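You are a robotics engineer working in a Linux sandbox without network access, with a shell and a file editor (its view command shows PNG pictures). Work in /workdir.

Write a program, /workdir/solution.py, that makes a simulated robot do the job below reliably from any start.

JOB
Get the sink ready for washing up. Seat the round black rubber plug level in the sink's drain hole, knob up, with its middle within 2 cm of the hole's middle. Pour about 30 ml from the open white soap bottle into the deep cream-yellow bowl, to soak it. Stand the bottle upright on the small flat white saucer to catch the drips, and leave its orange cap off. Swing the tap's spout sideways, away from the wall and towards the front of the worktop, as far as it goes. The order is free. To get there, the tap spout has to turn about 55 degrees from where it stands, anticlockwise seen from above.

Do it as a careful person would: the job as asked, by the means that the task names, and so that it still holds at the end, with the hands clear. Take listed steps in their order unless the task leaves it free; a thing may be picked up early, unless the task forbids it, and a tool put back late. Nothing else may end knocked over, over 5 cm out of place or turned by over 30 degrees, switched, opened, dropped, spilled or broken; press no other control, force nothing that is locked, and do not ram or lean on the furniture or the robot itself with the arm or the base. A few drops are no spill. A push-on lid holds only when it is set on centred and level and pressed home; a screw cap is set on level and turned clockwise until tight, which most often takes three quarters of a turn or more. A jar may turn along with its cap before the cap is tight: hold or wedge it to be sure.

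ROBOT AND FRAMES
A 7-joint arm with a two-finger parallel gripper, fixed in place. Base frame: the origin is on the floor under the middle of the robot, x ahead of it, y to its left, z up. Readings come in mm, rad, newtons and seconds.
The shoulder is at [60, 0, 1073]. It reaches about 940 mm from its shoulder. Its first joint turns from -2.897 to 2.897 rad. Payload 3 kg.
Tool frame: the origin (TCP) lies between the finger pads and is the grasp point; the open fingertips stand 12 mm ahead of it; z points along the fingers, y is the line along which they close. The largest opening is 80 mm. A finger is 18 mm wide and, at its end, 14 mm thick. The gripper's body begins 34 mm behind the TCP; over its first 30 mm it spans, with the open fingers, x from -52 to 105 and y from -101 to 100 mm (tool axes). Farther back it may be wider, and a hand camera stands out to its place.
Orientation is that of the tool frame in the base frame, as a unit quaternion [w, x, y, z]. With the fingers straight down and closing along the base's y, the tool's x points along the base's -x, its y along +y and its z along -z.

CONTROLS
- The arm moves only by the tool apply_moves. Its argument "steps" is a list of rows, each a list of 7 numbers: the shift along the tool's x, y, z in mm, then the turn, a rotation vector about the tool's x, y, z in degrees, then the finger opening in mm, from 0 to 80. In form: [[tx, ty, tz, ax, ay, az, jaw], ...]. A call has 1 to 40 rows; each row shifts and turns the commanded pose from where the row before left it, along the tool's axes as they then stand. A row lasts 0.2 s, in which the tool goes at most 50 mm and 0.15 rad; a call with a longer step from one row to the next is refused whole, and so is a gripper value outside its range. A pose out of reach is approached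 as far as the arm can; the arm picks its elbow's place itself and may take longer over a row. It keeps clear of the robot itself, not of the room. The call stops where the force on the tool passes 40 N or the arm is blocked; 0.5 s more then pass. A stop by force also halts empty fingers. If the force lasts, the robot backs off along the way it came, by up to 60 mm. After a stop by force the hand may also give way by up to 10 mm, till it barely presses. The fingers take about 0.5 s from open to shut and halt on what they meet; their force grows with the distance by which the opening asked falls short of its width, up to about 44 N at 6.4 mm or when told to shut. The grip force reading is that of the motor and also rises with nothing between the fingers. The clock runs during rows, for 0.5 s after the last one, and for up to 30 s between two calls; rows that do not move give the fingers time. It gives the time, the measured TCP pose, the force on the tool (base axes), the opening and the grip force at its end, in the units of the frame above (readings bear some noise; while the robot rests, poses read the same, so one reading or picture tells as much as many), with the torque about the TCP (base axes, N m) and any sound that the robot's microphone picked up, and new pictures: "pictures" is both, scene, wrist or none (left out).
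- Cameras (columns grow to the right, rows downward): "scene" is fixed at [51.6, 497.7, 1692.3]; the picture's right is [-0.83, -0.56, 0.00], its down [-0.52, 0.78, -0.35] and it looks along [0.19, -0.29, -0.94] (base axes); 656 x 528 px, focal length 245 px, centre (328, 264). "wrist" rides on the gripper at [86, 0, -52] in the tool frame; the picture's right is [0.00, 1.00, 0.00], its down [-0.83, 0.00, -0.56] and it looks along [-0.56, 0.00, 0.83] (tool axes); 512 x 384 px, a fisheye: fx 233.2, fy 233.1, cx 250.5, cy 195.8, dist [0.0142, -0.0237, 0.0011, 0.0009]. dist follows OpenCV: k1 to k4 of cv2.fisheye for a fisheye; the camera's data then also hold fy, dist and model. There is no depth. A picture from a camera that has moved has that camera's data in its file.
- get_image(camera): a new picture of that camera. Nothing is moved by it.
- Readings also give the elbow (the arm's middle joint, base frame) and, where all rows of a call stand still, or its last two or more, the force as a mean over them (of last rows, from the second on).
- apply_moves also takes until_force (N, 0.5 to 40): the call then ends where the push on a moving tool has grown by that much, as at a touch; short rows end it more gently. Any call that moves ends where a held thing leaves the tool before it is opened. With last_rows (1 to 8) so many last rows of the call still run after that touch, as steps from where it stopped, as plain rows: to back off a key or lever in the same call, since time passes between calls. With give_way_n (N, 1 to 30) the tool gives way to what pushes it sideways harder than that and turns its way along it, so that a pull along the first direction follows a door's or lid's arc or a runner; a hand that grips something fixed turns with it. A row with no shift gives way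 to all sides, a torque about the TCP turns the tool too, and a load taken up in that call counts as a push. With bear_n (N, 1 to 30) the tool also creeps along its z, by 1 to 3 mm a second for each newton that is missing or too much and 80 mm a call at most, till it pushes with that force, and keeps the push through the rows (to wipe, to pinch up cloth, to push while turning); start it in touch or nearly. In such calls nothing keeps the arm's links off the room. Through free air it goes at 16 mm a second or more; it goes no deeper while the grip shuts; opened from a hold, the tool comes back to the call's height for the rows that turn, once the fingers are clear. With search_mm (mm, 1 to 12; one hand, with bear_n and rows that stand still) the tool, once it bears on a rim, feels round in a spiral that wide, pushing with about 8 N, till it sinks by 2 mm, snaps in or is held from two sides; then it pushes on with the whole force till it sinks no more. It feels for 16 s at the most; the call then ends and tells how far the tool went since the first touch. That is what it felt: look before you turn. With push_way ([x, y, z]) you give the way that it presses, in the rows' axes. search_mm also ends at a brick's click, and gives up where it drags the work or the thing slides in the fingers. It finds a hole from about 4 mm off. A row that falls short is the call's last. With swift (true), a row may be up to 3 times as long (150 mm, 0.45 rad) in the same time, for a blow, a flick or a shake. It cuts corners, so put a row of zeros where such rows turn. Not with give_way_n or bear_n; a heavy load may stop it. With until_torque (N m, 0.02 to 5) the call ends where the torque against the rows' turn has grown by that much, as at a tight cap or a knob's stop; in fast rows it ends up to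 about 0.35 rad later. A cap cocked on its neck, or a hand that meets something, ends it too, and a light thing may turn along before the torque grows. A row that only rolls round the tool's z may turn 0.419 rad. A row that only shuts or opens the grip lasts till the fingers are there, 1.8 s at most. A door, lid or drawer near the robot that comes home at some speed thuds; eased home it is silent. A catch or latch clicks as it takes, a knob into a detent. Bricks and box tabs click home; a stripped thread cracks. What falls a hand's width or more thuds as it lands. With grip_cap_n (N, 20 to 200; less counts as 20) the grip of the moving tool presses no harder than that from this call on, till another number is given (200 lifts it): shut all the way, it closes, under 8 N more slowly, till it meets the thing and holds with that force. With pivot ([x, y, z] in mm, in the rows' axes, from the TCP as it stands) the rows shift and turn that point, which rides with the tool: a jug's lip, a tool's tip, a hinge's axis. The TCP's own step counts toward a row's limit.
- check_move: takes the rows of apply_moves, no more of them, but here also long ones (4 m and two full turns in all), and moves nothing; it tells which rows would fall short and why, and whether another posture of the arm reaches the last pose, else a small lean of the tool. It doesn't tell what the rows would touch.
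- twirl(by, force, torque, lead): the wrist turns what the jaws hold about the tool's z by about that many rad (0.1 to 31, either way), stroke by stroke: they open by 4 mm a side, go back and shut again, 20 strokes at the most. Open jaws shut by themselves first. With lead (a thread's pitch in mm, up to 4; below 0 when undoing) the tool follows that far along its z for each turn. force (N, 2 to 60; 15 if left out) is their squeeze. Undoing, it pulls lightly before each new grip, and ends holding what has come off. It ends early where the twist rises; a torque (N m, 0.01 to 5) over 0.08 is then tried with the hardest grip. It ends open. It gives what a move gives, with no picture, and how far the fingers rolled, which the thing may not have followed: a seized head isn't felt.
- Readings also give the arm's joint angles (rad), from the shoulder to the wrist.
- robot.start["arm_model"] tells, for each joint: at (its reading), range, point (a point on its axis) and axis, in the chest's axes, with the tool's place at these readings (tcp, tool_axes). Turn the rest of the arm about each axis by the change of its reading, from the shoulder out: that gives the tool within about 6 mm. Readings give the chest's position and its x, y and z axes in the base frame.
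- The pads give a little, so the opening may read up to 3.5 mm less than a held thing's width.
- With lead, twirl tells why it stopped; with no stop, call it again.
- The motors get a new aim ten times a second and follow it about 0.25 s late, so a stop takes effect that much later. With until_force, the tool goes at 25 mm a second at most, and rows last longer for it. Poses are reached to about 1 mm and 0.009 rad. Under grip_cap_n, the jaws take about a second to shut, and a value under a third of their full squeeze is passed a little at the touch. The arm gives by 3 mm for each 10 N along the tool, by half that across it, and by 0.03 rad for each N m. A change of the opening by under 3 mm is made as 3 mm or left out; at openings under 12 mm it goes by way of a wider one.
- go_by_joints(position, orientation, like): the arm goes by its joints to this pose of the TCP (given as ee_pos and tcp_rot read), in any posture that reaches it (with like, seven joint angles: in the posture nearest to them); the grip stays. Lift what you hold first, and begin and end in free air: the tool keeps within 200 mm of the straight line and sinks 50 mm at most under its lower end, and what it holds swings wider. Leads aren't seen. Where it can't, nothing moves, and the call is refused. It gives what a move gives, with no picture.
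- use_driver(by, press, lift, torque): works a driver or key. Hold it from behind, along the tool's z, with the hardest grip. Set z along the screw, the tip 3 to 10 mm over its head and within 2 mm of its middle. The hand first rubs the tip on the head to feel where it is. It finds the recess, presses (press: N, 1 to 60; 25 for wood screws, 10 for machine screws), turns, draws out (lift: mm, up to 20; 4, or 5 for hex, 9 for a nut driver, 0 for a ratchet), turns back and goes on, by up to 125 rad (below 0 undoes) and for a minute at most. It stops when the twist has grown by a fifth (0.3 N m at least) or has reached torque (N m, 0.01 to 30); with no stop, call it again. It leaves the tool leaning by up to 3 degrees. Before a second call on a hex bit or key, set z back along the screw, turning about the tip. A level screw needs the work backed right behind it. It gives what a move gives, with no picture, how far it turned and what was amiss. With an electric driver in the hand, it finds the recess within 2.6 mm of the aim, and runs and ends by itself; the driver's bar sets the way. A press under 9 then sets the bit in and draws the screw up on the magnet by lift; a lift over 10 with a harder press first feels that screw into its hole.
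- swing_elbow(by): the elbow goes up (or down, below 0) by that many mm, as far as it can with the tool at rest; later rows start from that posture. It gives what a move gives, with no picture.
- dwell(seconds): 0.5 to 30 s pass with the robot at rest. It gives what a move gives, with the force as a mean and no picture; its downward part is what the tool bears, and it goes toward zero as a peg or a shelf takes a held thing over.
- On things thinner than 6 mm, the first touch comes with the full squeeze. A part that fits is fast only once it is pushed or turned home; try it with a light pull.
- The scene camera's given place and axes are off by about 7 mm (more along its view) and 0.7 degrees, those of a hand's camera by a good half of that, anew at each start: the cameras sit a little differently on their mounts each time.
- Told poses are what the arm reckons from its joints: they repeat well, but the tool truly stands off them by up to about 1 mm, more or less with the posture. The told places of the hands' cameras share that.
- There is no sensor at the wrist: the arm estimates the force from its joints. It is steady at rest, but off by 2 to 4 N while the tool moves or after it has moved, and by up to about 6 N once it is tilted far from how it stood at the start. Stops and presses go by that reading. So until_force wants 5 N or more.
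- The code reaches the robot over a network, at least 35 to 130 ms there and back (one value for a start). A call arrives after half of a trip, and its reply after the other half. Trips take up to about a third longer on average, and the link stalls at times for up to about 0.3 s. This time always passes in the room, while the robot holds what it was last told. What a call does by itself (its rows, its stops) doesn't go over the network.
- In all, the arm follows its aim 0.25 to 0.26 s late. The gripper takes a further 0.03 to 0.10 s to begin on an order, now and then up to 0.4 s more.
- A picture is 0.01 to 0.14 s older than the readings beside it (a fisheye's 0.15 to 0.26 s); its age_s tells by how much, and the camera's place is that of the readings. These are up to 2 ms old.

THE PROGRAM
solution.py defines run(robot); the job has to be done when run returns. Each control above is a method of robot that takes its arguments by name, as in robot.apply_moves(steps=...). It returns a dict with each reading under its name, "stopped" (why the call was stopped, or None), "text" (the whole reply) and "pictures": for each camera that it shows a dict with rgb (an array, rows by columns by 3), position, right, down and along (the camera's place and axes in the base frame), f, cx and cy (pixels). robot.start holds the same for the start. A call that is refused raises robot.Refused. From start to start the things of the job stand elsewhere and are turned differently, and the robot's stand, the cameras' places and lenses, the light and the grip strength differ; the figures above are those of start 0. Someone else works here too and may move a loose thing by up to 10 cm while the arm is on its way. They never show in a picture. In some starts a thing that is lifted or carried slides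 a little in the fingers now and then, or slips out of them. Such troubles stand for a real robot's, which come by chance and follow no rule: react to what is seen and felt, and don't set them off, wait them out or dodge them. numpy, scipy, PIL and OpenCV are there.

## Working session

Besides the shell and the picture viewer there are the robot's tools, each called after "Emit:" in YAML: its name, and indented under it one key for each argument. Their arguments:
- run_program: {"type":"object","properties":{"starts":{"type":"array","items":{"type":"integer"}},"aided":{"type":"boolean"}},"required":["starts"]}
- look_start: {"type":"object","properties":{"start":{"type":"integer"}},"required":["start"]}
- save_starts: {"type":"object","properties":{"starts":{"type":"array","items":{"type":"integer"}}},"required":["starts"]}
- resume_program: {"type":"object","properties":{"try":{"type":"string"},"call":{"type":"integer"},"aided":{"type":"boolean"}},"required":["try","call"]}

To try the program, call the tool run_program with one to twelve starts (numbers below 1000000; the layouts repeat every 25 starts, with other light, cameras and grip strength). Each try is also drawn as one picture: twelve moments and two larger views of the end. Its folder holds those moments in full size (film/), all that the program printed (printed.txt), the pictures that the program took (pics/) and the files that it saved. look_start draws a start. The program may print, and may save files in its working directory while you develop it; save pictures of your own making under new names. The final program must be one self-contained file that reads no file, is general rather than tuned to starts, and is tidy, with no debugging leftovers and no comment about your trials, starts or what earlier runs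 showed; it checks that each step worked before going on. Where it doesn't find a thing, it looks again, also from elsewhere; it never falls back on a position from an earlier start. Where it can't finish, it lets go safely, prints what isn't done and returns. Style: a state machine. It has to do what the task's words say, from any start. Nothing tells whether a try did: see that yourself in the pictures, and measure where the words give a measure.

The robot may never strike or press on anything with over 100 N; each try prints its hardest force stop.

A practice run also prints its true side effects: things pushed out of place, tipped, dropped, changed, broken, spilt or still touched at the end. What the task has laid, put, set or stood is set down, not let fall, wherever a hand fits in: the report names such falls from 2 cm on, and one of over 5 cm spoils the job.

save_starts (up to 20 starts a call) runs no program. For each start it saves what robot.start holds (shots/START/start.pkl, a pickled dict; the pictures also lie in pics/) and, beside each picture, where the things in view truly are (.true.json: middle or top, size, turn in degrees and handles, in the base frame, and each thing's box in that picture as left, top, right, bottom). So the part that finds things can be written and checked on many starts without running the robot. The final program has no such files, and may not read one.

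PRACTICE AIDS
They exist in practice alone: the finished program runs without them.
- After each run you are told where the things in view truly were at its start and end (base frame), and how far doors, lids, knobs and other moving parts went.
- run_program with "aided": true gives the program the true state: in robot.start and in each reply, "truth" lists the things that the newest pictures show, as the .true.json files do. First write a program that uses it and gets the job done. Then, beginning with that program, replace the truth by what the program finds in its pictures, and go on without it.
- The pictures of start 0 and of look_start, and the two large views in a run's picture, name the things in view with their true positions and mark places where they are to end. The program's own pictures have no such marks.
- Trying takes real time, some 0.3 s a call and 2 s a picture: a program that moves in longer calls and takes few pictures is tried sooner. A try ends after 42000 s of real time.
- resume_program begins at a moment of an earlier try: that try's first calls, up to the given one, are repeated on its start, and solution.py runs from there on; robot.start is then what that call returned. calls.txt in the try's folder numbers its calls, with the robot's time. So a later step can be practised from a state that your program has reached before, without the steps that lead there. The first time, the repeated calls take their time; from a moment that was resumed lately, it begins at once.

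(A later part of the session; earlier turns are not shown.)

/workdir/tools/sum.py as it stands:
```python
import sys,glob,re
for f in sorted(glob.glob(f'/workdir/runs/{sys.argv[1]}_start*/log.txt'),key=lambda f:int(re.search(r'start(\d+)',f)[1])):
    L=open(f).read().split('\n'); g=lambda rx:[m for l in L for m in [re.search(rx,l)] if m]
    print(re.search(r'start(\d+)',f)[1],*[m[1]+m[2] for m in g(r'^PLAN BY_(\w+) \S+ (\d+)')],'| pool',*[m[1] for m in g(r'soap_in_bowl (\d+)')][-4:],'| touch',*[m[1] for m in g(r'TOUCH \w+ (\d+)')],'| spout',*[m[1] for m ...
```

Emit:
run_program:
  starts: [33,34,35,44,26,29,30,36,38,39,41,43]
  aided: true

```text
start 33: the program ran to its end; ended at 318 s after 259 calls; force stops 0; side effects: none; picture: runs/021_start33/film.png
truly, at the start (base frame, mm): sink plug middle [660.0, 424.0, 915.0], turned -76.0 degrees; kitchen sink bowl top [435.0, 537.0, 749.0], turned -135.0 degrees; dish soap bottle middle [759.0, 316.0, 996.0], turned -5.0 degrees; yellow cereal bowl middle [645.0, 231.0, 932.0], turned 48.0 degrees; saucer middle [831.0, -3.0, 912.0], turned 131.0 degrees; tap spout middle [607.0, 537.0, 1085.0], turned to 20.0 degrees (shut -10.0, open 75.0)
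truly, at the end (base frame, mm): sink plug middle [435.0, 537.0, 777.0], turned -73.0 degrees; kitchen sink bowl top [435.0, 537.0, 749.0], turned -135.0 degrees; dish soap bottle middle [829.0, -2.0, 1002.0], turned -30.0 degrees; yellow cereal bowl middle [645.0, 231.0, 932.0], turned 48.0 degrees; saucer middle [831.0, -3.0, 912.0], turned 131.0 degrees; tap spout middle [639.0, 474.0, 1085.0], turned to 75.0 degrees (shut -10.0, open 75.0); kitchen tap lever middle [677.0, 466.0, 1000.0], turned to -0.0 degrees (shut 0.0, open 28.0); lid middle [891.0, 283.0, 910.0], turned -135.0 degrees
truly, parts that move: tap spout turns from -10 (shut) to 75 (open) degrees: 20 at the start, 18.8 to 75 on the way, 75 at the end; kitchen tap lever turns from 0 (shut) to 28 (open) degrees: -0 at the start, -0 to -0 on the way, -0 at the end; kettle lid turns from 0 (shut) to 80 (open) degrees: -0 at the start, -0 to -0 on the way, -0 at the end; kettle switch turns from 0 (shut) to 14 (open) degrees: 0 at the start, 0 to 0 on the way, 0 at the end
Poured about 32 ml.
All done.

start 34: the program ran to its end; ended at 286 s after 230 calls; force stops 0; side effects: none; picture: runs/021_start34/film.png
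truly, at the start (base frame, mm): sink plug middle [495.0, -288.0, 915.0], turned 162.0 degrees; kitchen sink bowl top [638.0, 72.0, 749.0], turned -180.0 degrees; dish soap bottle middle [564.0, -175.0, 996.0], turned 46.0 degrees; yellow cereal bowl middle [641.0, -423.0, 932.0], turned -176.0 degrees; saucer middle [483.0, -781.0, 912.0], turned -63.0 degrees; tap spout middle [759.0, -49.0, 1085.0], turned to 20.0 degrees (shut -10.0, open 75.0)
truly, at the end (base frame, mm): sink plug middle [638.0, 72.0, 776.0], turned 117.0 degrees; kitchen sink bowl top [638.0, 72.0, 749.0], turned -180.0 degrees; dish soap bottle middle [490.0, -782.0, 1002.0], turned -45.0 degrees; yellow cereal bowl middle [641.0, -423.0, 932.0], turned -176.0 degrees; saucer middle [483.0, -781.0, 912.0], turned -63.0 degrees; tap spout middle [737.0, -117.0, 1085.0], turned to 75.0 degrees (shut -10.0, open 75.0); kitchen tap lever middle [758.0, -150.0, 1000.0], turned to -0.0 degrees (shut 0.0, open 28.0); lid middle [780.0, -430.0, 910.0], turned -180.0 degrees
truly, parts that move: tap spout turns from -10 (shut) to 75 (open) degrees: 20 at the start, 20 to 75 on the way, 75 at the end; kitchen tap lever turns from 0 (shut) to 28 (open) degrees: -0 at the start, -0 to -0 on the way, -0 at the end; kettle lid turns from 0 (shut) to 80 (open) degrees: -0 at the start, -0 to -0 on the way, -0 at the end; kettle switch turns from 0 (shut) to 14 (open) degrees: 0 at the start, 0 to 0 on the way, 0 at the end; hob power key slides from 0 (shut) to 2 (open) mm: -0 at the start, -0 to -0 on the way, -0 at the end; hob minus key slides from 0 (shut) to 2 (open) mm: -0 at the start, -0 to -0 on the way, -0 at the end; sink cupboard door turns from 0 (shut) to 95 (open) degrees: 0 at the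 start, 0 to 0 on the way, 0 at the end
Poured about 28 ml.
All done.

start 35: the program ran to its end; ended at 566 s after 366 calls; force stops 0; side effects: none; picture: runs/021_start35/film.png
truly, at the start (base frame, mm): sink plug middle [284.0, 414.0, 915.0], turned 125.0 degrees; kitchen sink bowl top [153.0, 679.0, 749.0], turned -135.0 degrees; dish soap bottle middle [542.0, 508.0, 996.0], turned 103.0 degrees; yellow cereal bowl middle [458.0, 317.0, 932.0], turned -63.0 degrees; saucer middle [591.0, 52.0, 912.0], turned -26.0 degrees; tap spout middle [324.0, 678.0, 1085.0], turned to 20.0 degrees (shut -10.0, open 75.0)
truly, at the end (base frame, mm): sink plug middle [343.0, 390.0, 915.0], turned 127.0 degrees; kitchen sink bowl top [153.0, 679.0, 749.0], turned -135.0 degrees; dish soap bottle middle [593.0, 47.0, 1002.0], turned 114.0 degrees; yellow cereal bowl middle [458.0, 317.0, 932.0], turned -62.0 degrees; saucer middle [591.0, 52.0, 912.0], turned -26.0 degrees; tap spout middle [357.0, 615.0, 1085.0], turned to 75.0 degrees (shut -10.0, open 75.0); kitchen tap lever middle [395.0, 607.0, 1000.0], turned to -0.0 degrees (shut 0.0, open 28.0); lid middle [608.0, 424.0, 910.0], turned -135.0 degrees
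truly, parts that move: tap spout turns from -10 (shut) to 75 (open) degrees: 20 at the start, 19.4 to 75 on the way, 75 at the end; kitchen tap lever turns from 0 (shut) to 28 (open) degrees: -0 at the start, -0 to -0 on the way, -0 at the end; kettle lid turns from 0 (shut) to 80 (open) degrees: -0 at the start, -0 to -0 on the way, -0 at the end; kettle switch turns from 0 (shut) to 14 (open) degrees: 0 at the start, 0 to 0 on the way, 0 at the end; sink cupboard door turns from 0 (shut) to 95 (open) degrees: 0 at the start, 0 to 0 on the way, 0 at the end
Poured about 28 ml.
grasp: the fingers have shut to 0 mm, which is not on the plug
Once more: the plug has been moved.
close_in: the plug is no longer where it was
Once more: the plug has been moved.
Once more: the plug has been moved.
Once more: the plug has been moved.
Once more: the plug has been moved.
close_in: the plug has been moved
Not done: seating the plug

start 44: the program ran to its end; ended at 299 s after 230 calls; force stops 0; side effects: none; picture: runs/021_start44/film.png
truly, at the start (base frame, mm): sink plug middle [435.0, 499.0, 915.0], turned -69.0 degrees; kitchen sink bowl top [82.0, 750.0, 749.0], turned -135.0 degrees; dish soap bottle middle [496.0, 408.0, 996.0], turned -160.0 degrees; yellow cereal bowl middle [367.0, 319.0, 932.0], turned -90.0 degrees; saucer middle [657.0, 151.0, 912.0], turned -127.0 degrees; tap spout middle [253.0, 749.0, 1085.0], turned to 20.0 degrees (shut -10.0, open 75.0); kitchen tap lever middle [324.0, 678.0, 1000.0], turned to -0.0 degrees (shut 0.0, open 28.0)
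truly, at the end (base frame, mm): sink plug middle [82.0, 748.0, 776.0], turned 172.0 degrees; kitchen sink bowl top [82.0, 750.0, 749.0], turned -135.0 degrees; yellow cereal bowl middle [367.0, 319.0, 932.0], turned -90.0 degrees; tap spout middle [286.0, 686.0, 1085.0], turned to 75.0 degrees (shut -10.0, open 75.0); kitchen tap lever middle [324.0, 678.0, 1000.0], turned to -0.0 degrees (shut 0.0, open 28.0); lid middle [537.0, 495.0, 910.0], turned -135.0 degrees
truly, parts that move: tap spout turns from -10 (shut) to 75 (open) degrees: 20 at the start, 19 to 75 on the way, 75 at the end; kitchen tap lever turns from 0 (shut) to 28 (open) degrees: -0 at the start, -0 to -0 on the way, -0 at the end; kettle lid turns from 0 (shut) to 80 (open) degrees: -0 at the start, -0 to -0 on the way, -0 at the end; kettle switch turns from 0 (shut) to 14 (open) degrees: 0 at the start, 0 to 0 on the way, 0 at the end
Poured about 33 ml.
All done.

start 26: the program ran to its end; ended at 345 s after 269 calls; force stops 0; side effects: none; picture: runs/021_start26/film.png
truly, at the start (base frame, mm): sink plug middle [335.0, 324.0, 915.0], turned -60.0 degrees; kitchen sink bowl top [223.0, 608.0, 749.0], turned -135.0 degrees; dish soap bottle middle [550.0, 484.0, 996.0], turned 104.0 degrees; yellow cereal bowl middle [478.0, 192.0, 932.0], turned -106.0 degrees; saucer middle [629.0, -33.0, 912.0], turned -154.0 degrees; tap spout middle [395.0, 608.0, 1085.0], turned to 20.0 degrees (shut -10.0, open 75.0); kitchen tap lever middle [465.0, 537.0, 1000.0], turned to -0.0 degrees (shut 0.0, open 28.0)
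truly, at the end (base frame, mm): sink plug middle [223.0, 607.0, 776.0], turned -45.0 degrees; kitchen sink bowl top [223.0, 608.0, 749.0], turned -135.0 degrees; dish soap bottle middle [626.0, -28.0, 1002.0], turned 73.0 degrees; yellow cereal bowl middle [478.0, 192.0, 932.0], turned -106.0 degrees; saucer middle [629.0, -33.0, 912.0], turned -154.0 degrees; tap spout middle [427.0, 545.0, 1085.0], turned to 75.0 degrees (shut -10.0, open 75.0); kitchen tap lever middle [465.0, 537.0, 1000.0], turned to -0.0 degrees (shut 0.0, open 28.0); lid middle [679.0, 354.0, 910.0], turned -135.0 degrees
truly, parts that move: tap spout turns from -10 (shut) to 75 (open) degrees: 20 at the start, 20 to 75 on the way, 75 at the end; kitchen tap lever turns from 0 (shut) to 28 (open) degrees: -0 at the start, -0 to -0 on the way, -0 at the end; kettle lid turns from 0 (shut) to 80 (open) degrees: -0 at the start, -0 to -0 on the way, -0 at the end; dishwasher program dial turns from 0 (shut) to 240 (open) degrees: 0 at the start, 0 to 0 on the way, 0 at the end; kettle switch turns from 0 (shut) to 14 (open) degrees: 0 at the start, 0 to 0 on the way, 0 at the end; hob power key slides from 0 (shut) to 2 (open) mm: -0 at the start, -0 to -0 on the way, -0 at the end; sink cupboard door turns from 0 (shut) to 95 (open) degrees: 0 at the start, 0 to 0 on the way, 0 at the end
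Poured about 32 ml.
Once more: the plug has been moved.
All done.

start 29: the program ran to its end; ended at 326 s after 271 calls; force stops 0; side effects: none; picture: runs/021_start29/film.png
truly, at the start (base frame, mm): sink plug middle [477.0, 312.0, 915.0], turned 142.0 degrees; kitchen sink bowl top [223.0, 537.0, 749.0], turned -135.0 degrees; dish soap bottle middle [515.0, 461.0, 996.0], turned 164.0 degrees; yellow cereal bowl middle [523.0, 122.0, 932.0], turned -176.0 degrees; saucer middle [797.0, -26.0, 912.0], turned -132.0 degrees; tap spout middle [395.0, 537.0, 1085.0], turned to 20.0 degrees (shut -10.0, open 75.0); kitchen tap lever middle [465.0, 466.0, 1000.0], turned to -0.0 degrees (shut 0.0, open 28.0)
truly, at the end (base frame, mm): sink plug middle [223.0, 537.0, 776.0], turned 90.0 degrees; kitchen sink bowl top [223.0, 537.0, 749.0], turned -135.0 degrees; dish soap bottle middle [796.0, -25.0, 1002.0], turned 103.0 degrees; yellow cereal bowl middle [523.0, 122.0, 932.0], turned -176.0 degrees; saucer middle [797.0, -26.0, 912.0], turned -133.0 degrees; tap spout middle [427.0, 474.0, 1085.0], turned to 75.0 degrees (shut -10.0, open 75.0); kitchen tap lever middle [465.0, 466.0, 1000.0], turned to -0.0 degrees (shut 0.0, open 28.0); lid middle [679.0, 283.0, 910.0], turned -135.0 degrees
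truly, parts that move: tap spout turns from -10 (shut) to 75 (open) degrees: 20 at the start, 19.9 to 75 on the way, 75 at the end; kitchen tap lever turns from 0 (shut) to 28 (open) degrees: -0 at the start, -0 to -0 on the way, -0 at the end; kettle lid turns from 0 (shut) to 80 (open) degrees: -0 at the start, -0 to -0 on the way, -0 at the end; kettle switch turns from 0 (shut) to 14 (open) degrees: 0 at the start, 0 to 0 on the way, 0 at the end; dishwasher program dial turns from 0 (shut) to 240 (open) degrees: 0 at the start, 0 to 0 on the way, 0 at the end; sink cupboard door turns from 0 (shut) to 95 (open) degrees: 0 at the start, 0 to 0 on the way, 0 at the end
Poured about 28 ml.
All done.

start 30: the program ran to its end; ended at 313 s after 253 calls; force stops 0; side effects: none; picture: runs/021_start30/film.png
truly, at the start (base frame, mm): sink plug middle [242.0, 533.0, 915.0], turned 33.0 degrees; kitchen sink bowl top [82.0, 750.0, 749.0], turned -135.0 degrees; dish soap bottle middle [483.0, 538.0, 996.0], turned 41.0 degrees; yellow cereal bowl middle [397.0, 368.0, 932.0], turned 123.0 degrees; saucer middle [610.0, 103.0, 912.0], turned -162.0 degrees; tap spout middle [253.0, 749.0, 1085.0], turned to 20.0 degrees (shut -10.0, open 75.0); kitchen tap lever middle [324.0, 678.0, 1000.0], turned to -0.0 degrees (shut 0.0, open 28.0)
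truly, at the end (base frame, mm): sink plug middle [82.0, 749.0, 776.0], turned 117.0 degrees; kitchen sink bowl top [82.0, 750.0, 749.0], turned -135.0 degrees; dish soap bottle middle [605.0, 99.0, 1002.0], turned 32.0 degrees; yellow cereal bowl middle [397.0, 368.0, 932.0], turned 123.0 degrees; saucer middle [610.0, 103.0, 912.0], turned -163.0 degrees; tap spout middle [286.0, 686.0, 1085.0], turned to 75.0 degrees (shut -10.0, open 75.0); kitchen tap lever middle [324.0, 678.0, 1000.0], turned to -0.0 degrees (shut 0.0, open 28.0); lid middle [537.0, 495.0, 910.0], turned -135.0 degrees
truly, parts that move: tap spout turns from -10 (shut) to 75 (open) degrees: 20 at the start, 20 to 75 on the way, 75 at the end; kitchen tap lever turns from 0 (shut) to 28 (open) degrees: -0 at the start, -0 to -0 on the way, -0 at the end; kettle lid turns from 0 (shut) to 80 (open) degrees: -0 at the start, -0 to -0 on the way, -0 at the end; kettle switch turns from 0 (shut) to 14 (open) degrees: 0 at the start, 0 to 0 on the way, 0 at the end; dishwasher program dial turns from 0 (shut) to 240 (open) degrees: 0 at the start, 0 to 0 on the way, 0 at the end; sink cupboard door turns from 0 (shut) to 95 (open) degrees: 0 at the start, 0 to 0 on the way, 0 at the end
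Poured about 34 ml.
Once more: the plug has been moved.
All done.

start 36: the program ran to its end; ended at 415 s after 356 calls; force stops 0; side effects: none; picture: runs/021_start36/film.png
truly, at the start (base frame, mm): sink plug middle [429.0, 313.0, 915.0], turned -64.0 degrees; kitchen sink bowl top [365.0, 608.0, 749.0], turned -135.0 degrees; dish soap bottle middle [715.0, 326.0, 996.0], turned -25.0 degrees; yellow cereal bowl middle [552.0, 231.0, 932.0], turned -41.0 degrees; saucer middle [897.0, -130.0, 912.0], turned -177.0 degrees; tap spout middle [536.0, 608.0, 1085.0], turned to 20.0 degrees (shut -10.0, open 75.0); sink wall cupboard flap middle [406.0, 596.0, 1719.0], turned to 0.0 degrees (shut 0.0, open 88.0)
truly, at the end (base frame, mm): sink plug middle [366.0, 607.0, 776.0], turned -36.0 degrees; dish soap bottle middle [895.0, -127.0, 1002.0], turned -73.0 degrees; yellow cereal bowl middle [552.0, 231.0, 932.0], turned -41.0 degrees; saucer middle [897.0, -130.0, 912.0], turned -177.0 degrees; tap spout middle [569.0, 545.0, 1085.0], turned to 75.0 degrees (shut -10.0, open 75.0); kitchen tap lever middle [607.0, 537.0, 1000.0], turned to -0.0 degrees (shut 0.0, open 28.0); lid middle [820.0, 354.0, 910.0], turned -135.0 degrees
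truly, parts that move: tap spout turns from -10 (shut) to 75 (open) degrees: 20 at the start, 18.7 to 75 on the way, 75 at the end; sink wall cupboard flap turns from 0 (shut) to 88 (open) degrees: 0 at the start, 0 to 0 on the way, 0 at the end; kitchen tap lever turns from 0 (shut) to 28 (open) degrees: -0 at the start, -0 to -0 on the way, -0 at the end; kettle lid turns from 0 (shut) to 80 (open) degrees: -0 at the start, -0 to -0 on the way, -0 at the end; dishwasher program dial turns from 0 (shut) to 240 (open) degrees: 0 at the start, 0 to 0 on the way, 0 at the end; kettle switch turns from 0 (shut) to 14 (open) degrees: 0 at the start, 0 to 0 on the way, 0 at the end; dishwasher start button slides from 0 (shut) to 2 (open) mm: -0 at the start, -0 to -0 on the way, -0 at the end; hob power key slides from 0 (shut) to 2 (open) mm: -0 at the start, -0 to -0 on the way, -0 at the end
pour: no soap comes
Poured about 28 ml.
All done.

start 38: the program ran to its end; ended at 355 s after 267 calls; force stops 0; side effects: none; picture: runs/021_start38/film.png
truly, at the start (base frame, mm): sink plug middle [619.0, 413.0, 915.0], turned 170.0 degrees; kitchen sink bowl top [294.0, 608.0, 749.0], turned -135.0 degrees; dish soap bottle middle [494.0, 461.0, 996.0], turned -128.0 degrees; yellow cereal bowl middle [549.0, 269.0, 932.0], turned 43.0 degrees; saucer middle [650.0, 32.0, 912.0], turned -33.0 degrees; tap spout middle [465.0, 608.0, 1085.0], turned to 20.0 degrees (shut -10.0, open 75.0); sink wall cupboard flap middle [335.0, 596.0, 1719.0], turned to 0.0 degrees (shut 0.0, open 88.0)
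truly, at the end (base frame, mm): sink plug middle [295.0, 608.0, 777.0], turned -78.0 degrees; kitchen sink bowl top [294.0, 608.0, 749.0], turned -135.0 degrees; dish soap bottle middle [652.0, 37.0, 1002.0], turned -179.0 degrees; yellow cereal bowl middle [549.0, 269.0, 932.0], turned 43.0 degrees; saucer middle [650.0, 32.0, 912.0], turned -33.0 degrees; tap spout middle [498.0, 545.0, 1085.0], turned to 75.0 degrees (shut -10.0, open 75.0); kitchen tap lever middle [536.0, 537.0, 1000.0], turned to -0.0 degrees (shut 0.0, open 28.0); lid middle [750.0, 354.0, 910.0], turned -135.0 degrees
truly, parts that move: tap spout turns from -10 (shut) to 75 (open) degrees: 20 at the start, 19.8 to 75 on the way, 75 at the end; sink wall cupboard flap turns from 0 (shut) to 88 (open) degrees: 0 at the start, 0 to 0 on the way, 0 at the end; kitchen tap lever turns from 0 (shut) to 28 (open) degrees: -0 at the start, -0 to -0 on the way, -0 at the end; kettle switch turns from 0 (shut) to 14 (open) degrees: 0 at the start, 0 to 0 on the way, 0 at the end
Poured about 33 ml.
All done.

start 39: the program ran to its end; ended at 298 s after 247 calls; force stops 0; side effects: none; picture: runs/021_start39/film.png
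truly, at the start (base frame, mm): sink plug middle [409.0, 221.0, 915.0], turned 52.0 degrees; kitchen sink bowl top [294.0, 537.0, 749.0], turned -135.0 degrees; dish soap bottle middle [634.0, 278.0, 996.0], turned 106.0 degrees; yellow cereal bowl middle [536.0, 132.0, 932.0], turned -128.0 degrees; saucer middle [763.0, -70.0, 912.0], turned -80.0 degrees; tap spout middle [465.0, 537.0, 1085.0], turned to 20.0 degrees (shut -10.0, open 75.0); sink wall cupboard flap middle [335.0, 526.0, 1719.0], turned to 0.0 degrees (shut 0.0, open 88.0)
truly, at the end (base frame, mm): sink plug middle [295.0, 537.0, 776.0], turned 90.0 degrees; kitchen sink bowl top [294.0, 537.0, 749.0], turned -135.0 degrees; dish soap bottle middle [765.0, -60.0, 1002.0], turned 60.0 degrees; yellow cereal bowl middle [536.0, 132.0, 932.0], turned -128.0 degrees; saucer middle [763.0, -70.0, 912.0], turned -80.0 degrees; tap spout middle [498.0, 474.0, 1085.0], turned to 75.0 degrees (shut -10.0, open 75.0); kitchen tap lever middle [536.0, 466.0, 1000.0], turned to -0.0 degrees (shut 0.0, open 28.0); lid middle [749.0, 283.0, 910.0], turned -135.0 degrees
truly, parts that move: tap spout turns from -10 (shut) to 75 (open) degrees: 20 at the start, 20 to 75 on the way, 75 at the end; sink wall cupboard flap turns from 0 (shut) to 88 (open) degrees: 0 at the start, 0 to 0 on the way, 0 at the end; kitchen tap lever turns from 0 (shut) to 28 (open) degrees: -0 at the start, -0 to -0 on the way, -0 at the end; kettle lid turns from 0 (shut) to 80 (open) degrees: -0 at the start, -0 to -0 on the way, -0 at the end; kettle switch turns from 0 (shut) to 14 (open) degrees: 0 at the start, 0 to 0 on the way, 0 at the end; dishwasher program dial turns from 0 (shut) to 240 (open) degrees: 0 at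 the start, 0 to 0 on the way, 0 at the end; hob power key slides from 0 (shut) to 2 (open) mm: -0 at the start, -0 to -0 on the way, -0 at the end; sink cupboard door turns from 0 (shut) to 95 (open) degrees: 0 at the start, 0 to 0 on the way, 0 at the end
Poured about 29 ml.
All done.

start 41: the program ran to its end; ended at 275 s after 218 calls; force stops 0; side effects: none; picture: runs/021_start41/film.png
truly, at the start (base frame, mm): sink plug middle [620.0, -153.0, 915.0], turned -101.0 degrees; kitchen sink bowl top [638.0, 72.0, 749.0], turned 180.0 degrees; dish soap bottle middle [756.0, -366.0, 996.0], turned 178.0 degrees; yellow cereal bowl middle [528.0, -416.0, 932.0], turned 63.0 degrees; saucer middle [493.0, -615.0, 912.0], turned -36.0 degrees; tap spout middle [759.0, -50.0, 1085.0], turned to 20.0 degrees (shut -10.0, open 75.0); sink wall cupboard flap middle [659.0, 34.0, 1719.0], turned to 0.0 degrees (shut 0.0, open 88.0)
truly, at the end (base frame, mm): sink plug middle [638.0, 72.0, 777.0], turned -116.0 degrees; kitchen sink bowl top [638.0, 72.0, 749.0], turned 180.0 degrees; dish soap bottle middle [493.0, -613.0, 1002.0], turned 149.0 degrees; yellow cereal bowl middle [528.0, -416.0, 932.0], turned 63.0 degrees; saucer middle [493.0, -615.0, 912.0], turned -36.0 degrees; tap spout middle [737.0, -117.0, 1085.0], turned to 75.0 degrees (shut -10.0, open 75.0); kitchen tap lever middle [758.0, -150.0, 1000.0], turned to -0.0 degrees (shut 0.0, open 28.0); lid middle [780.0, -430.0, 910.0], turned 180.0 degrees
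truly, parts that move: tap spout turns from -10 (shut) to 75 (open) degrees: 20 at the start, 20 to 75 on the way, 75 at the end; sink wall cupboard flap turns from 0 (shut) to 88 (open) degrees: 0 at the start, 0 to 0 on the way, 0 at the end; kitchen tap lever turns from 0 (shut) to 28 (open) degrees: -0 at the start, -0 to -0 on the way, -0 at the end; kettle lid turns from 0 (shut) to 80 (open) degrees: -0 at the start, -0 to -0 on the way, -0 at the end; kettle switch turns from 0 (shut) to 14 (open) degrees: 0 at the start, 0 to 0 on the way, 0 at the end; dishwasher program dial turns from 0 (shut) to 240 (open) degrees: 0 at the start, 0 to 0 on the way, 0 at the end; dishwasher start button slides from 0 (shut) to 2 (open) mm: -0 at the start, -0 to -0 on the way, -0 at the end; dishwasher power button slides from 0 (shut) to 2 (open) mm: -0 at the start, -0 to -0 on the way, -0 at the end
Poured about 32 ml.
All done.

start 43: the program ran to its end; ended at 503 s after 338 calls; force stops 0; side effects: none; picture: runs/021_start43/film.png
truly, at the start (base frame, mm): sink plug middle [340.0, 387.0, 915.0], turned 99.0 degrees; kitchen sink bowl top [223.0, 608.0, 749.0], turned -135.0 degrees; dish soap bottle middle [641.0, 258.0, 996.0], turned 28.0 degrees; yellow cereal bowl middle [463.0, 214.0, 932.0], turned -60.0 degrees; saucer middle [795.0, -86.0, 912.0], turned 62.0 degrees; tap spout middle [395.0, 608.0, 1085.0], turned to 20.0 degrees (shut -10.0, open 75.0)
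truly, at the end (base frame, mm): sink plug middle [224.0, 609.0, 776.0], turned 40.0 degrees; kitchen sink bowl top [223.0, 608.0, 749.0], turned -135.0 degrees; dish soap bottle middle [797.0, -83.0, 1002.0], turned -30.0 degrees; yellow cereal bowl middle [463.0, 214.0, 932.0], turned -60.0 degrees; saucer middle [795.0, -86.0, 912.0], turned 62.0 degrees; tap spout middle [427.0, 545.0, 1085.0], turned to 75.0 degrees (shut -10.0, open 75.0); kitchen tap lever middle [465.0, 537.0, 1000.0], turned to -0.0 degrees (shut 0.0, open 28.0); lid middle [679.0, 354.0, 910.0], turned -135.0 degrees
truly, parts that move: tap spout turns from -10 (shut) to 75 (open) degrees: 20 at the start, 19.6 to 75 on the way, 75 at the end; kitchen tap lever turns from 0 (shut) to 28 (open) degrees: -0 at the start, -0 to -0 on the way, -0 at the end; kettle lid turns from 0 (shut) to 80 (open) degrees: -0 at the start, -0 to -0 on the way, -0 at the end; kettle switch turns from 0 (shut) to 14 (open) degrees: 0 at the start, 0 to 0 on the way, 0 at the end; hob power key slides from 0 (shut) to 2 (open) mm: -0 at the start, -0 to -0 on the way, -0 at the end; hob minus key slides from 0 (shut) to 2 (open) mm: -0 at the start, -0 to -0 on the way, -0 at the end; hob plus key slides from 0 (shut) to 2 (open) mm: -0 at the start, -0 to -0 on the way, -0 at the end
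pour: the bottle has slipped
Poured about 28 ml.
Once more: the saucer isn't under the bottle.
seat_plug: stopped in row 1: the held thing left the tool; the commanded pose is now the measured one
All done.
```

```bash
cd /workdir && python tools/sum.py 021; grep -n -E "STATE|search|PRINT|PLAN|plug_in|TOUCH|held_grip" runs/021_start35/log.txt | sed -n '30,200p' | cut -c1-200
```

```text
26 BODY13 KNOB12 KNOB7 | pool 20 20 20 32 | touch 906 762 | spout 135.0 0.61 190.0 0.53 | tilt 31.8/0.00 1.4/0.81 4.0/0.55 | piv 5.9 | Once more: the plug has been moved.
29 NECK17 BODY14 KNOB9 | pool 24 26 26 27 | touch 901 907 762 | spout 134.5 0.58 189.5 0.53 | tilt 8.8/0.00 1.1/0.82 2.6/0.52 | piv 1.5 |
30 BODY13 KNOB7 KNOB11 | pool 26 26 26 34 | touch 907 762 | spout 135.0 0.51 190.0 0.51 | tilt 34.1/0.00 2.5/0.81 3.5/0.55 | piv 0.9 | Once more: the plug has been moved.
33 BODY13 KNOB_ASLANT26 KNOB9 | pool 23 26 25 31 | touch 904 901 763 | spout 134.0 0.52 190.0 0.48 | tilt 29.7/0.00 1.7/0.81 1.3/0.61 | piv 1.7 |
34 BODY13 KNOB19 | pool 20 20 25 28 | touch 907 763 | spout 134.5 0.62 190.0 0.49 | tilt 29.9/0.00 5.9/0.76 0.8/0.71 | piv 3.0 |
35 BODY13 KNOB23 KNOB11 KNOB11 KNOB7 KNOB7 KNOB7 KNOB7 KNOB7 | pool 20 20 25 28 | touch 906 | spout 134.5 0.75 134.5 0.74 134.5 0.72 134.5 0.72 190.5 0.60 | tilt 26.5/0.50 25.3/0.49 24.7/0.50 12.9/0.53 28.5/0.46 | piv 1.7 | grasp: the fingers have shut to 0 mm, which is not on the pl Once more: the plug has been moved. close_in: the plug is no longer where it was Once more: the plug has been moved. Once more: the plug has been moved. Once more: the plug has been moved. Once more: the plug has been moved. close_in: the plug has been moved Not done: seating the plug
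36 BODY13 BODY13 KNOB7 | pool 6 6 25 28 | touch 901 906 765 | spout 134.0 0.53 133.0 0.54 189.0 0.53 | tilt 32.4/0.00 12.5/0.00 1.2/0.82 2.5/0.57 | piv 17.1 | pour: no soap comes
38 NECK19 BODY13 KNOB18 | pool 18 18 18 33 | touch 903 905 762 | spout 135.0 0.54 190.0 0.47 | tilt 27.6/0.00 3.1/0.82 8.6/0.59 | piv 0.5 |
39 BODY13 KNOB7 | pool 22 22 22 29 | touch 908 762 | spout 134.5 0.53 190.0 0.50 | tilt 29.5/0.00 1.6/0.80 2.9/0.47 | piv 5.6 |
41 BODY13 KNOB7 | pool 6 16 16 31 | touch 906 762 | spout 135.0 0.59 190.0 0.48 | tilt 30.5/0.00 2.5/0.78 3.6/0.67 | piv 0.6 |
43 BODY13 BODY13 KNOB11 KNOB11 | pool 21 25 25 27 | touch 905 906 762 | spout 134.5 0.58 134.5 0.60 134.5 0.58 189.0 0.52 | tilt 30.0/0.00 25.6/0.00 27.6/0.00 3.5/0.81 6.6/0.63 | piv 0.8 | pour: the bottle has slipped Once more: the saucer isn't under the bottle. seat_plug: stopped in row 1: the held thing left the tool; t
44 BODY13 KNOB9 | pool 24 24 24 33 | touch 907 762 | spout 132.0 0.49 189.5 0.57 | tilt 33.3/0.00 1.9/0.80 3.8/0.69 | piv 0.6 |
48:   search plug 4 [ -6.2 -16.  749. ] 0.35 true [ -94.9 -279.9  902. ]
49:   search plug 4 [ 172.6 -176.5  902. ] 0.45 true [ -94.9 -279.9  902. ]
50:   search plug 4 [ -4.2 -17.  749. ] 0.40 true [ -94.9 -279.9  902. ]
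51:   search plug 4 [ -89.1 -286.   902. ] 0.47 true [ -94.9 -279.9  902. ]
52:   search plug 4 [  0.3 -17.2 749. ] 0.48 true [ -94.9 -279.9  902. ]
53:   search plug 4 [ -89.5 -285.6  902. ] 0.45 true [ -94.9 -279.9  902. ]
54:   search plug 4 [  8.3 -13.8 749. ] 0.38 true [ -94.9 -279.9  902. ]
57:STATE choose None
59:STATE plan_grasp soap {'bowl': [-39, -472, 902], 'saucer': [-132, -752, 900], 'bottle': [155, -397, 902], 'cap': [142, -502, 902], 'plug': [10, 11, 760]} 134.5
61:PLAN BY_BODY 60.0 13.8 [ 0.9  0.  -0.3] roll -1.0
62:STATE close_in soap
67:   search bottle 1 [ 154.3 -397.1  902. ] 0.66 true [ 154.  -395.7  902. ]
70:   search bottle 1 [ 154.5 -398.2  902. ] 0.70 true [ 154.  -395.7  902. ]
73:   search bottle 1 [ 154.3 -398.2  902. ] 0.69 true [ 154.  -395.7  902. ]
76:   search bottle 1 [ 154.3 -398.4  902. ] 0.67 true [ 154.  -395.7  902. ]
79:STATE grasp soap
81:   held_grip bottle [ 1.1 -0.3 -1.6] piv -0.2 0.68
84:   held_grip bottle [ 1.6 -2.3 -1.6] piv -0.2 0.67
87:   held_grip bottle [ 0.1  0.4 -0.2] piv 0.0 0.66
89:STATE pour soap
92:   held_grip bottle [ 0.6  0.3 -0.2] piv -0.3 0.62
95:   held_grip bottle [0.1 0.2 0.1] piv 0.0 0.72
98:   search bowl 1 [ -38.3 -472.1  902. ] 0.71 true [ -40.4 -471.5  902. ]
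103:   search bowl 1 [ -38.5 -472.4  902. ] 0.76 true [ -40.4 -471.5  902. ]
108:   search bowl 1 [ -38.5 -472.5  902. ] 0.76 true [ -40.4 -471.5  902. ]
113:   search bowl 1 [ -38.5 -472.6  902. ] 0.71 true [ -40.4 -471.5  902. ]
118:   search bowl 1 [ -38.7 -472.5  902. ] 0.69 true [ -40.4 -471.5  902. ]
123:   search bowl 1 [ -38.5 -472.4  902. ] 0.65 true [ -40.4 -471.5  902. ]
128:   search bowl 1 [ -38.9 -473.1  902. ] 0.65 true [ -40.4 -471.5  902. ]
133:   search bowl 1 [ -39.2 -473.4  902. ] 0.62 true [ -40.4 -471.5  902. ]
138:   search bowl 1 [ -38.7 -473.5  902. ] 0.62 true [ -40.4 -471.5  902. ]
143:   search bowl 1 [ -38.8 -473.7  902. ] 0.62 true [ -40.4 -471.5  902. ]
148:   search bowl 1 [ -39.1 -473.8  902. ] 0.62 true [ -40.4 -471.5  902. ]
153:   search bowl 1 [ -39.  -473.8  902. ] 0.60 true [ -40.4 -471.5  902. ]
158:   search bowl 1 [ -38.7 -473.3  902. ] 0.62 true [ -40.4 -471.5  902. ]
162:   search bowl 1 [ -39.1 -473.7  902. ] 0.62 true [ -40.4 -471.5  902. ]
166:   search bowl 1 [ -38.9 -473.7  902. ] 0.62 true [ -40.4 -471.5  902. ]
170:   search bowl 1 [ -39.  -473.4  902. ] 0.60 true [ -40.4 -471.5  902. ]
174:   search bowl 1 [ -38.8 -474.1  902. ] 0.59 true [ -40.4 -471.5  902. ]
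178:   search bowl 1 [ -38.8 -474.   902. ] 0.57 true [ -40.4 -471.5  902. ]
182:   search bowl 1 [ -38.8 -474.2  902. ] 0.57 true [ -40.4 -471.5  902. ]
186:   search bowl 1 [ -38.8 -473.7  902. ] 0.57 true [ -40.4 -471.5  902. ]
190:   search bowl 1 [ -38.9 -474.2  902. ] 0.57 true [ -40.4 -471.5  902. ]
194:   search bowl 1 [ -39.  -474.3  902. ] 0.57 true [ -40.4 -471.5  902. ]
198:   search bowl 1 [ -39.  -473.6  902. ] 0.57 true [ -40.4 -471.5  902. ]
202:   search bowl 1 [ -38.9 -474.   902. ] 0.57 true [ -40.4 -471.5  902. ]
206:   search bowl 1 [ -38.9 -474.   902. ] 0.57 true [ -40.4 -471.5  902. ]
210:   search bowl 1 [ -38.9 -474.3  902. ] 0.57 true [ -40.4 -471.5  902. ]
214:   search bowl 1 [ -38.7 -474.   902. ] 0.57 true [ -40.4 -471.5  902. ]
216:PRINT Poured about 28 ml.
225:STATE stand_bottle bottle
228:   held_grip bottle [ 3.3  0.2 -0.1] piv -1.7 0.63
230:   search saucer 1 [-132.7 -750.9  900. ] 0.77 true [-133.6 -752.9  900. ]
233:   held_grip bottle [ 2.8  0.6 -0.2] piv -1.5 0.64
236:TOUCH bottle 906.8 true [-135.  -754.4  908. ]
238:   search saucer 1 [-132.7 -751.   900. ] 0.77 true [-133.6 -752.9  900. ]
244:   search bottle 2 [-134.2 -759.4  908. ] 0.69 true [-135.7 -757.9  908. ]
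245:   search saucer 2 [-131.8 -752.8  900. ] 0.80 true [-133.6 -752.9  900. ]
247:STATE choose bottle
249:STATE plan_grasp plug {'bowl': [-39, -472, 902], 'saucer': [-132, -753, 900], 'bottle': [-134, -759, 908], 'cap': [142, -502, 902], 'plug': [10, 11, 760]} 134.5
251:PLAN BY_KNOB -45.0 23.6 [ 0.3  0.  -0.9] roll 1.0
252:STATE close_in plug
266:STATE grasp plug
269:PRINT grasp: the fingers have shut to 0 mm, which is not on the plug
270:STATE recover plug
274:STATE survey None
288:   search bowl 4 [ -38.4 -472.1  902. ] 0.80 true [ -40.4 -471.5  902. ]
289:   search saucer 4 [-132.5 -751.7  900. ] 0.66 true [-133.6 -752.9  900. ]
290:   search bottle 4 [-130.2 -760.1  902. ] 0.59 true [-135.7 -757.9  908. ]
291:   search bottle 4 [-134.1 -756.7  908. ] 0.61 true [-135.7 -757.9  908. ]
292:   search cap 4 [ 141.9 -501.6  902. ] 0.88 true [ 141.3 -501.8  902. ]
293:   plug_in_drain [  3.8   2.3 763. ] tilt 25.3/0.49 true [ -94.9 -279.9  902. ] 0
294:   search plug 4 [ -95.  -279.6  902. ] 0.73 true [ -94.9 -279.9  902. ]
295:   search plug 4 [ 97.   94.3 749. ] 0.45 true [ -94.9 -279.9  902. ]
296:   search plug 4 [ 234.3 -803.   902. ] 0.53 true [ -94.9 -279.9  902. ]
297:   search plug 4 [-11.1  -9.1 749. ] 0.34 true [ -94.9 -279.9  902. ]
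298:   search plug 4 [  25.6 -432.2  902. ] 0.54 true [ -94.9 -279.9  902. ]
299:   search plug 4 [ 10.7  -3.9 749. ] 0.37 true [ -94.9 -279.9  902. ]
300:   search plug 4 [ 132.5 -865.5  902. ] 0.51 true [ -94.9 -279.9  902. ]
301:   search plug 4 [  9.1   1.6 749. ] 0.34 true [ -94.9 -279.9  902. ]
302:   search plug 4 [ -60.9 -430.3  902. ] 0.44 true [ -94.9 -279.9  902. ]
303:   search plug 4 [  1.4  10.9 749. ] 0.33 true [ -94.9 -279.9  902. ]
304:   search plug 4 [   75.7 -1053.7   902. ] 0.53 true [ -94.9 -279.9  902. ]
305:   search plug 4 [ -4.   11.1 749. ] 0.33 true [ -94.9 -279.9  902. ]
306:   search plug 4 [   68.4 -1051.3   902. ] 0.51 true [ -94.9 -279.9  902. ]
307:   search plug 4 [-11.9   5.8 749. ] 0.33 true [ -94.9 -279.9  902. ]
308:   search plug 4 [   67.9 -1052.7   902. ] 0.55 true [ -94.9 -279.9  902. ]
309:   search plug 4 [-17.3   0.4 749. ] 0.32 true [ -94.9 -279.9  902. ]
310:   search plug 4 [ -60.4 -429.2  902. ] 0.45 true [ -94.9 -279.9  902. ]
311:   search plug 4 [-14.7  -9.2 749. ] 0.40 true [ -94.9 -279.9  902. ]
312:   search plug 4 [ 263.5 -795.1  902. ] 0.40 true [ -94.9 -279.9  902. ]
313:   search plug 4 [-13.2 -11.3 749. ] 0.38 true [ -94.9 -279.9  902. ]
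314:   search plug 4 [ 164.7 -174.   902. ] 0.34 true [ -94.9 -279.9  902. ]
315:   search plug 4 [-13.  -12.1 749. ] 0.31 true [ -94.9 -279.9  902. ]
316:   search plug 4 [ 174.2 -176.2  902. ] 0.38 true [ -94.9 -279.9  902. ]
317:   search plug 4 [ -4.7 -16.8 749. ] 0.30 true [ -94.9 -279.9  902. ]
318:   search plug 4 [ 166.1 -953.3  902. ] 0.46 true [ -94.9 -279.9  902. ]
319:   search plug 4 [  0.8 -16.9 749. ] 0.41 true [ -94.9 -279.9  902. ]
320:   search plug 4 [ -89.3 -284.9  902. ] 0.40 true [ -94.9 -279.9  902. ]
321:   search plug 4 [  5.5 -15.3 749. ] 0.36 true [ -94.9 -279.9  902. ]
324:STATE choose None
326:STATE plan_grasp plug {'bowl': [-38, -472, 902], 'saucer': [-133, -752, 900], 'bottle': [-134, -757, 908], 'cap': [142, -502, 902], 'plug': [-95, -280, 902]} 134.5
328:PLAN BY_KNOB -142.5 11.3 [ 0.2  0.  -1. ] roll -1.0
329:STATE close_in plug
335:   search plug 1 [ -95.3 -278.4  902. ] 0.57 true [ -94.9 -279.9  902. ]
338:   search plug 1 [ -95.3 -278.2  902. ] 0.51 true [ -94.9 -279.9  902. ]
341:   search plug 1 [ -95.6 -278.   902. ] 0.41 true [ -94.9 -279.9  902. ]
345:   search plug 2 [ -95.5 -278.3  902. ] 0.56 true [ -94.9 -279.9  902. ]
346:PRINT Once more: the plug has been moved.
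348:STATE plan_grasp plug {'bowl': [-38, -472, 902], 'saucer': [-133, -752, 900], 'bottle': [-134, -757, 908], 'cap': [142, -502, 902], 'plug': [-95, -278, 902]} 134.5
350:PLAN BY_KNOB -127.5 11.1 [ 0.2  0.  -1. ] roll -1.0
351:STATE close_in plug
356:   search plug 1 [ -95.6 -278.5  902. ] 0.53 true [ -94.9 -279.9  902. ]
359:   search plug 1 [ -95.9 -278.3  902. ] 0.50 true [ -94.9 -279.9  902. ]
362:   search plug 1 [ -96.2 -278.4  902. ] 0.52 true [ -94.9 -279.9  902. ]
365:   search plug 1 [ -73.3 -254.1  902. ] 0.26 true [ -70.1 -338.5  902. ]
369:   search plug 2 [ -70.9 -337.1  902. ] 0.41 true [ -70.1 -338.5  902. ]
371:PRINT close_in: the plug is no longer where it was
372:STATE recover plug
376:STATE survey None
387:   search bowl 4 [ -38.4 -472.2  902. ] 0.80 true [ -40.4 -471.5  902. ]
388:   search saucer 4 [-132.6 -752.1  900. ] 0.67 true [-133.6 -752.9  900. ]
389:   search bottle 4 [-130.2 -760.3  902. ] 0.59 true [-135.7 -757.9  908. ]
390:   search bottle 4 [-134.1 -756.9  908. ] 0.60 true [-135.7 -757.9  908. ]
391:   search cap 4 [ 141.9 -502.   902. ] 0.88 true [ 141.3 -501.8  902. ]
392:   plug_in_drain [  3.7   2.4 763. ] tilt 24.7/0.50 true [ -70.1 -338.5  902. ] 0
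393:   search plug 4 [ -69.8 -338.1  902. ] 0.73 true [ -70.1 -338.5  902. ]
394:   search plug 4 [ -0.2  -5.4 749. ] 0.35 true [ -70.1 -338.5  902. ]
395:   search plug 4 [   86.3 -1054.    902. ] 0.47 true [ -70.1 -338.5  902. ]
396:   search plug 4 [ -5. -14. 749.] 0.29 true [ -70.1 -338.5  902. ]
397:   search plug 4 [  25.8 -430.5  902. ] 0.52 true [ -70.1 -338.5  902. ]
398:   search plug 4 [ 10.4  -5.2 749. ] 0.39 true [ -70.1 -338.5  902. ]
399:   search plug 4 [ 132.1 -865.6  902. ] 0.53 true [ -70.1 -338.5  902. ]
400:   search plug 4 [ 10.4   1.6 749. ] 0.34 true [ -70.1 -338.5  902. ]
401:   search plug 4 [ -61.7 -431.7  902. ] 0.48 true [ -70.1 -338.5  902. ]
402:   search plug 4 [  2.4  11.1 749. ] 0.32 true [ -70.1 -338.5  902. ]
403:   search plug 4 [   76.3 -1053.6   902. ] 0.50 true [ -70.1 -338.5  902. ]
404:   search plug 4 [ -3.9  10.5 749. ] 0.37 true [ -70.1 -338.5  902. ]
405:   search plug 4 [   70.3 -1051.7   902. ] 0.50 true [ -70.1 -338.5  902. ]
406:   search plug 4 [-13.1   4.5 749. ] 0.29 true [ -70.1 -338.5  902. ]
407:   search plug 4 [   70.5 -1052.7   902. ] 0.51 true [ -70.1 -338.5  902. ]
408:   search plug 4 [ 16.9 -27.3 749. ] 0.29 true [ -70.1 -338.5  902. ]
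409:   search plug 4 [ 238.8 -804.4  902. ] 0.44 true [ -70.1 -338.5  902. ]
410:   search plug 4 [-14.5  -8.5 749. ] 0.40 true [ -70.1 -338.5  902. ]
411:   search plug 4 [ 261.9 -793.5  902. ] 0.45 true [ -70.1 -338.5  902. ]
412:   search plug 4 [-13.1 -10.8 749. ] 0.36 true [ -70.1 -338.5  902. ]
413:   search plug 4 [ 164.9 -173.4  902. ] 0.39 true [ -70.1 -338.5  902. ]
414:   search plug 4 [ -6.5 -15.5 749. ] 0.31 true [ -70.1 -338.5  902. ]
415:   search plug 4 [ 170.4 -176.   902. ] 0.41 true [ -70.1 -338.5  902. ]
416:   search plug 4 [ -4.4 -16.4 749. ] 0.34 true [ -70.1 -338.5  902. ]
417:   search plug 4 [ 166.8 -947.3  902. ] 0.46 true [ -70.1 -338.5  902. ]
418:   search plug 4 [ -0.1 -17.1 749. ] 0.43 true [ -70.1 -338.5  902. ]
419:   search plug 4 [  228.6 -1001.8   902. ] 0.41 true [ -70.1 -338.5  902. ]
420:   search plug 4 [  8.1 -13.8 749. ] 0.35 true [ -70.1 -338.5  902. ]
423:STATE choose None
425:STATE plan_grasp plug {'bowl': [-38, -472, 902], 'saucer': [-133, -752, 900], 'bottle': [-134, -757, 908], 'cap': [142, -502, 902], 'plug': [-70, -338, 902]} 134.5
427:PLAN BY_KNOB -52.5 7.5 [ 0.2  0.  -1. ] roll 1.0
428:STATE close_in plug
436:   search plug 1 [ -69.6 -338.2  902. ] 0.52 true [ -70.1 -338.5  902. ]
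439:   search plug 1 [ -69.5 -338.2  902. ] 0.59 true [ -70.1 -338.5  902. ]
442:   search plug 1 [ -69.1 -338.1  902. ] 0.33 true [ -70.1 -338.5  902. ]
446:   search plug 2 [ -69.5 -337.8  902. ] 0.64 true [ -70.1 -338.5  902. ]
447:PRINT Once more: the plug has been moved.
449:STATE plan_grasp plug {'bowl': [-38, -472, 902], 'saucer': [-133, -752, 900], 'bottle': [-134, -757, 908], 'cap': [142, -502, 902], 'plug': [-70, -338, 902]} 134.5
451:PLAN BY_KNOB -60.0 7.3 [ 0.2  0.  -1. ] roll 1.0
452:STATE close_in plug
457:   search plug 1 [ -69.  -338.3  902. ] 0.61 true [ -70.1 -338.5  902. ]
460:   search plug 1 [ -68.9 -338.6  902. ] 0.57 true [ -70.1 -338.5  902. ]
463:   search plug 1 [ -68.8 -338.9  902. ] 0.51 true [ -70.1 -338.5  902. ]
466:   search plug 1 [ -68.6 -338.3  902. ] 0.39 true [ -70.1 -338.5  902. ]
470:   search plug 2 [ -69.1 -338.3  902. ] 0.59 true [ -70.1 -338.5  902. ]
```

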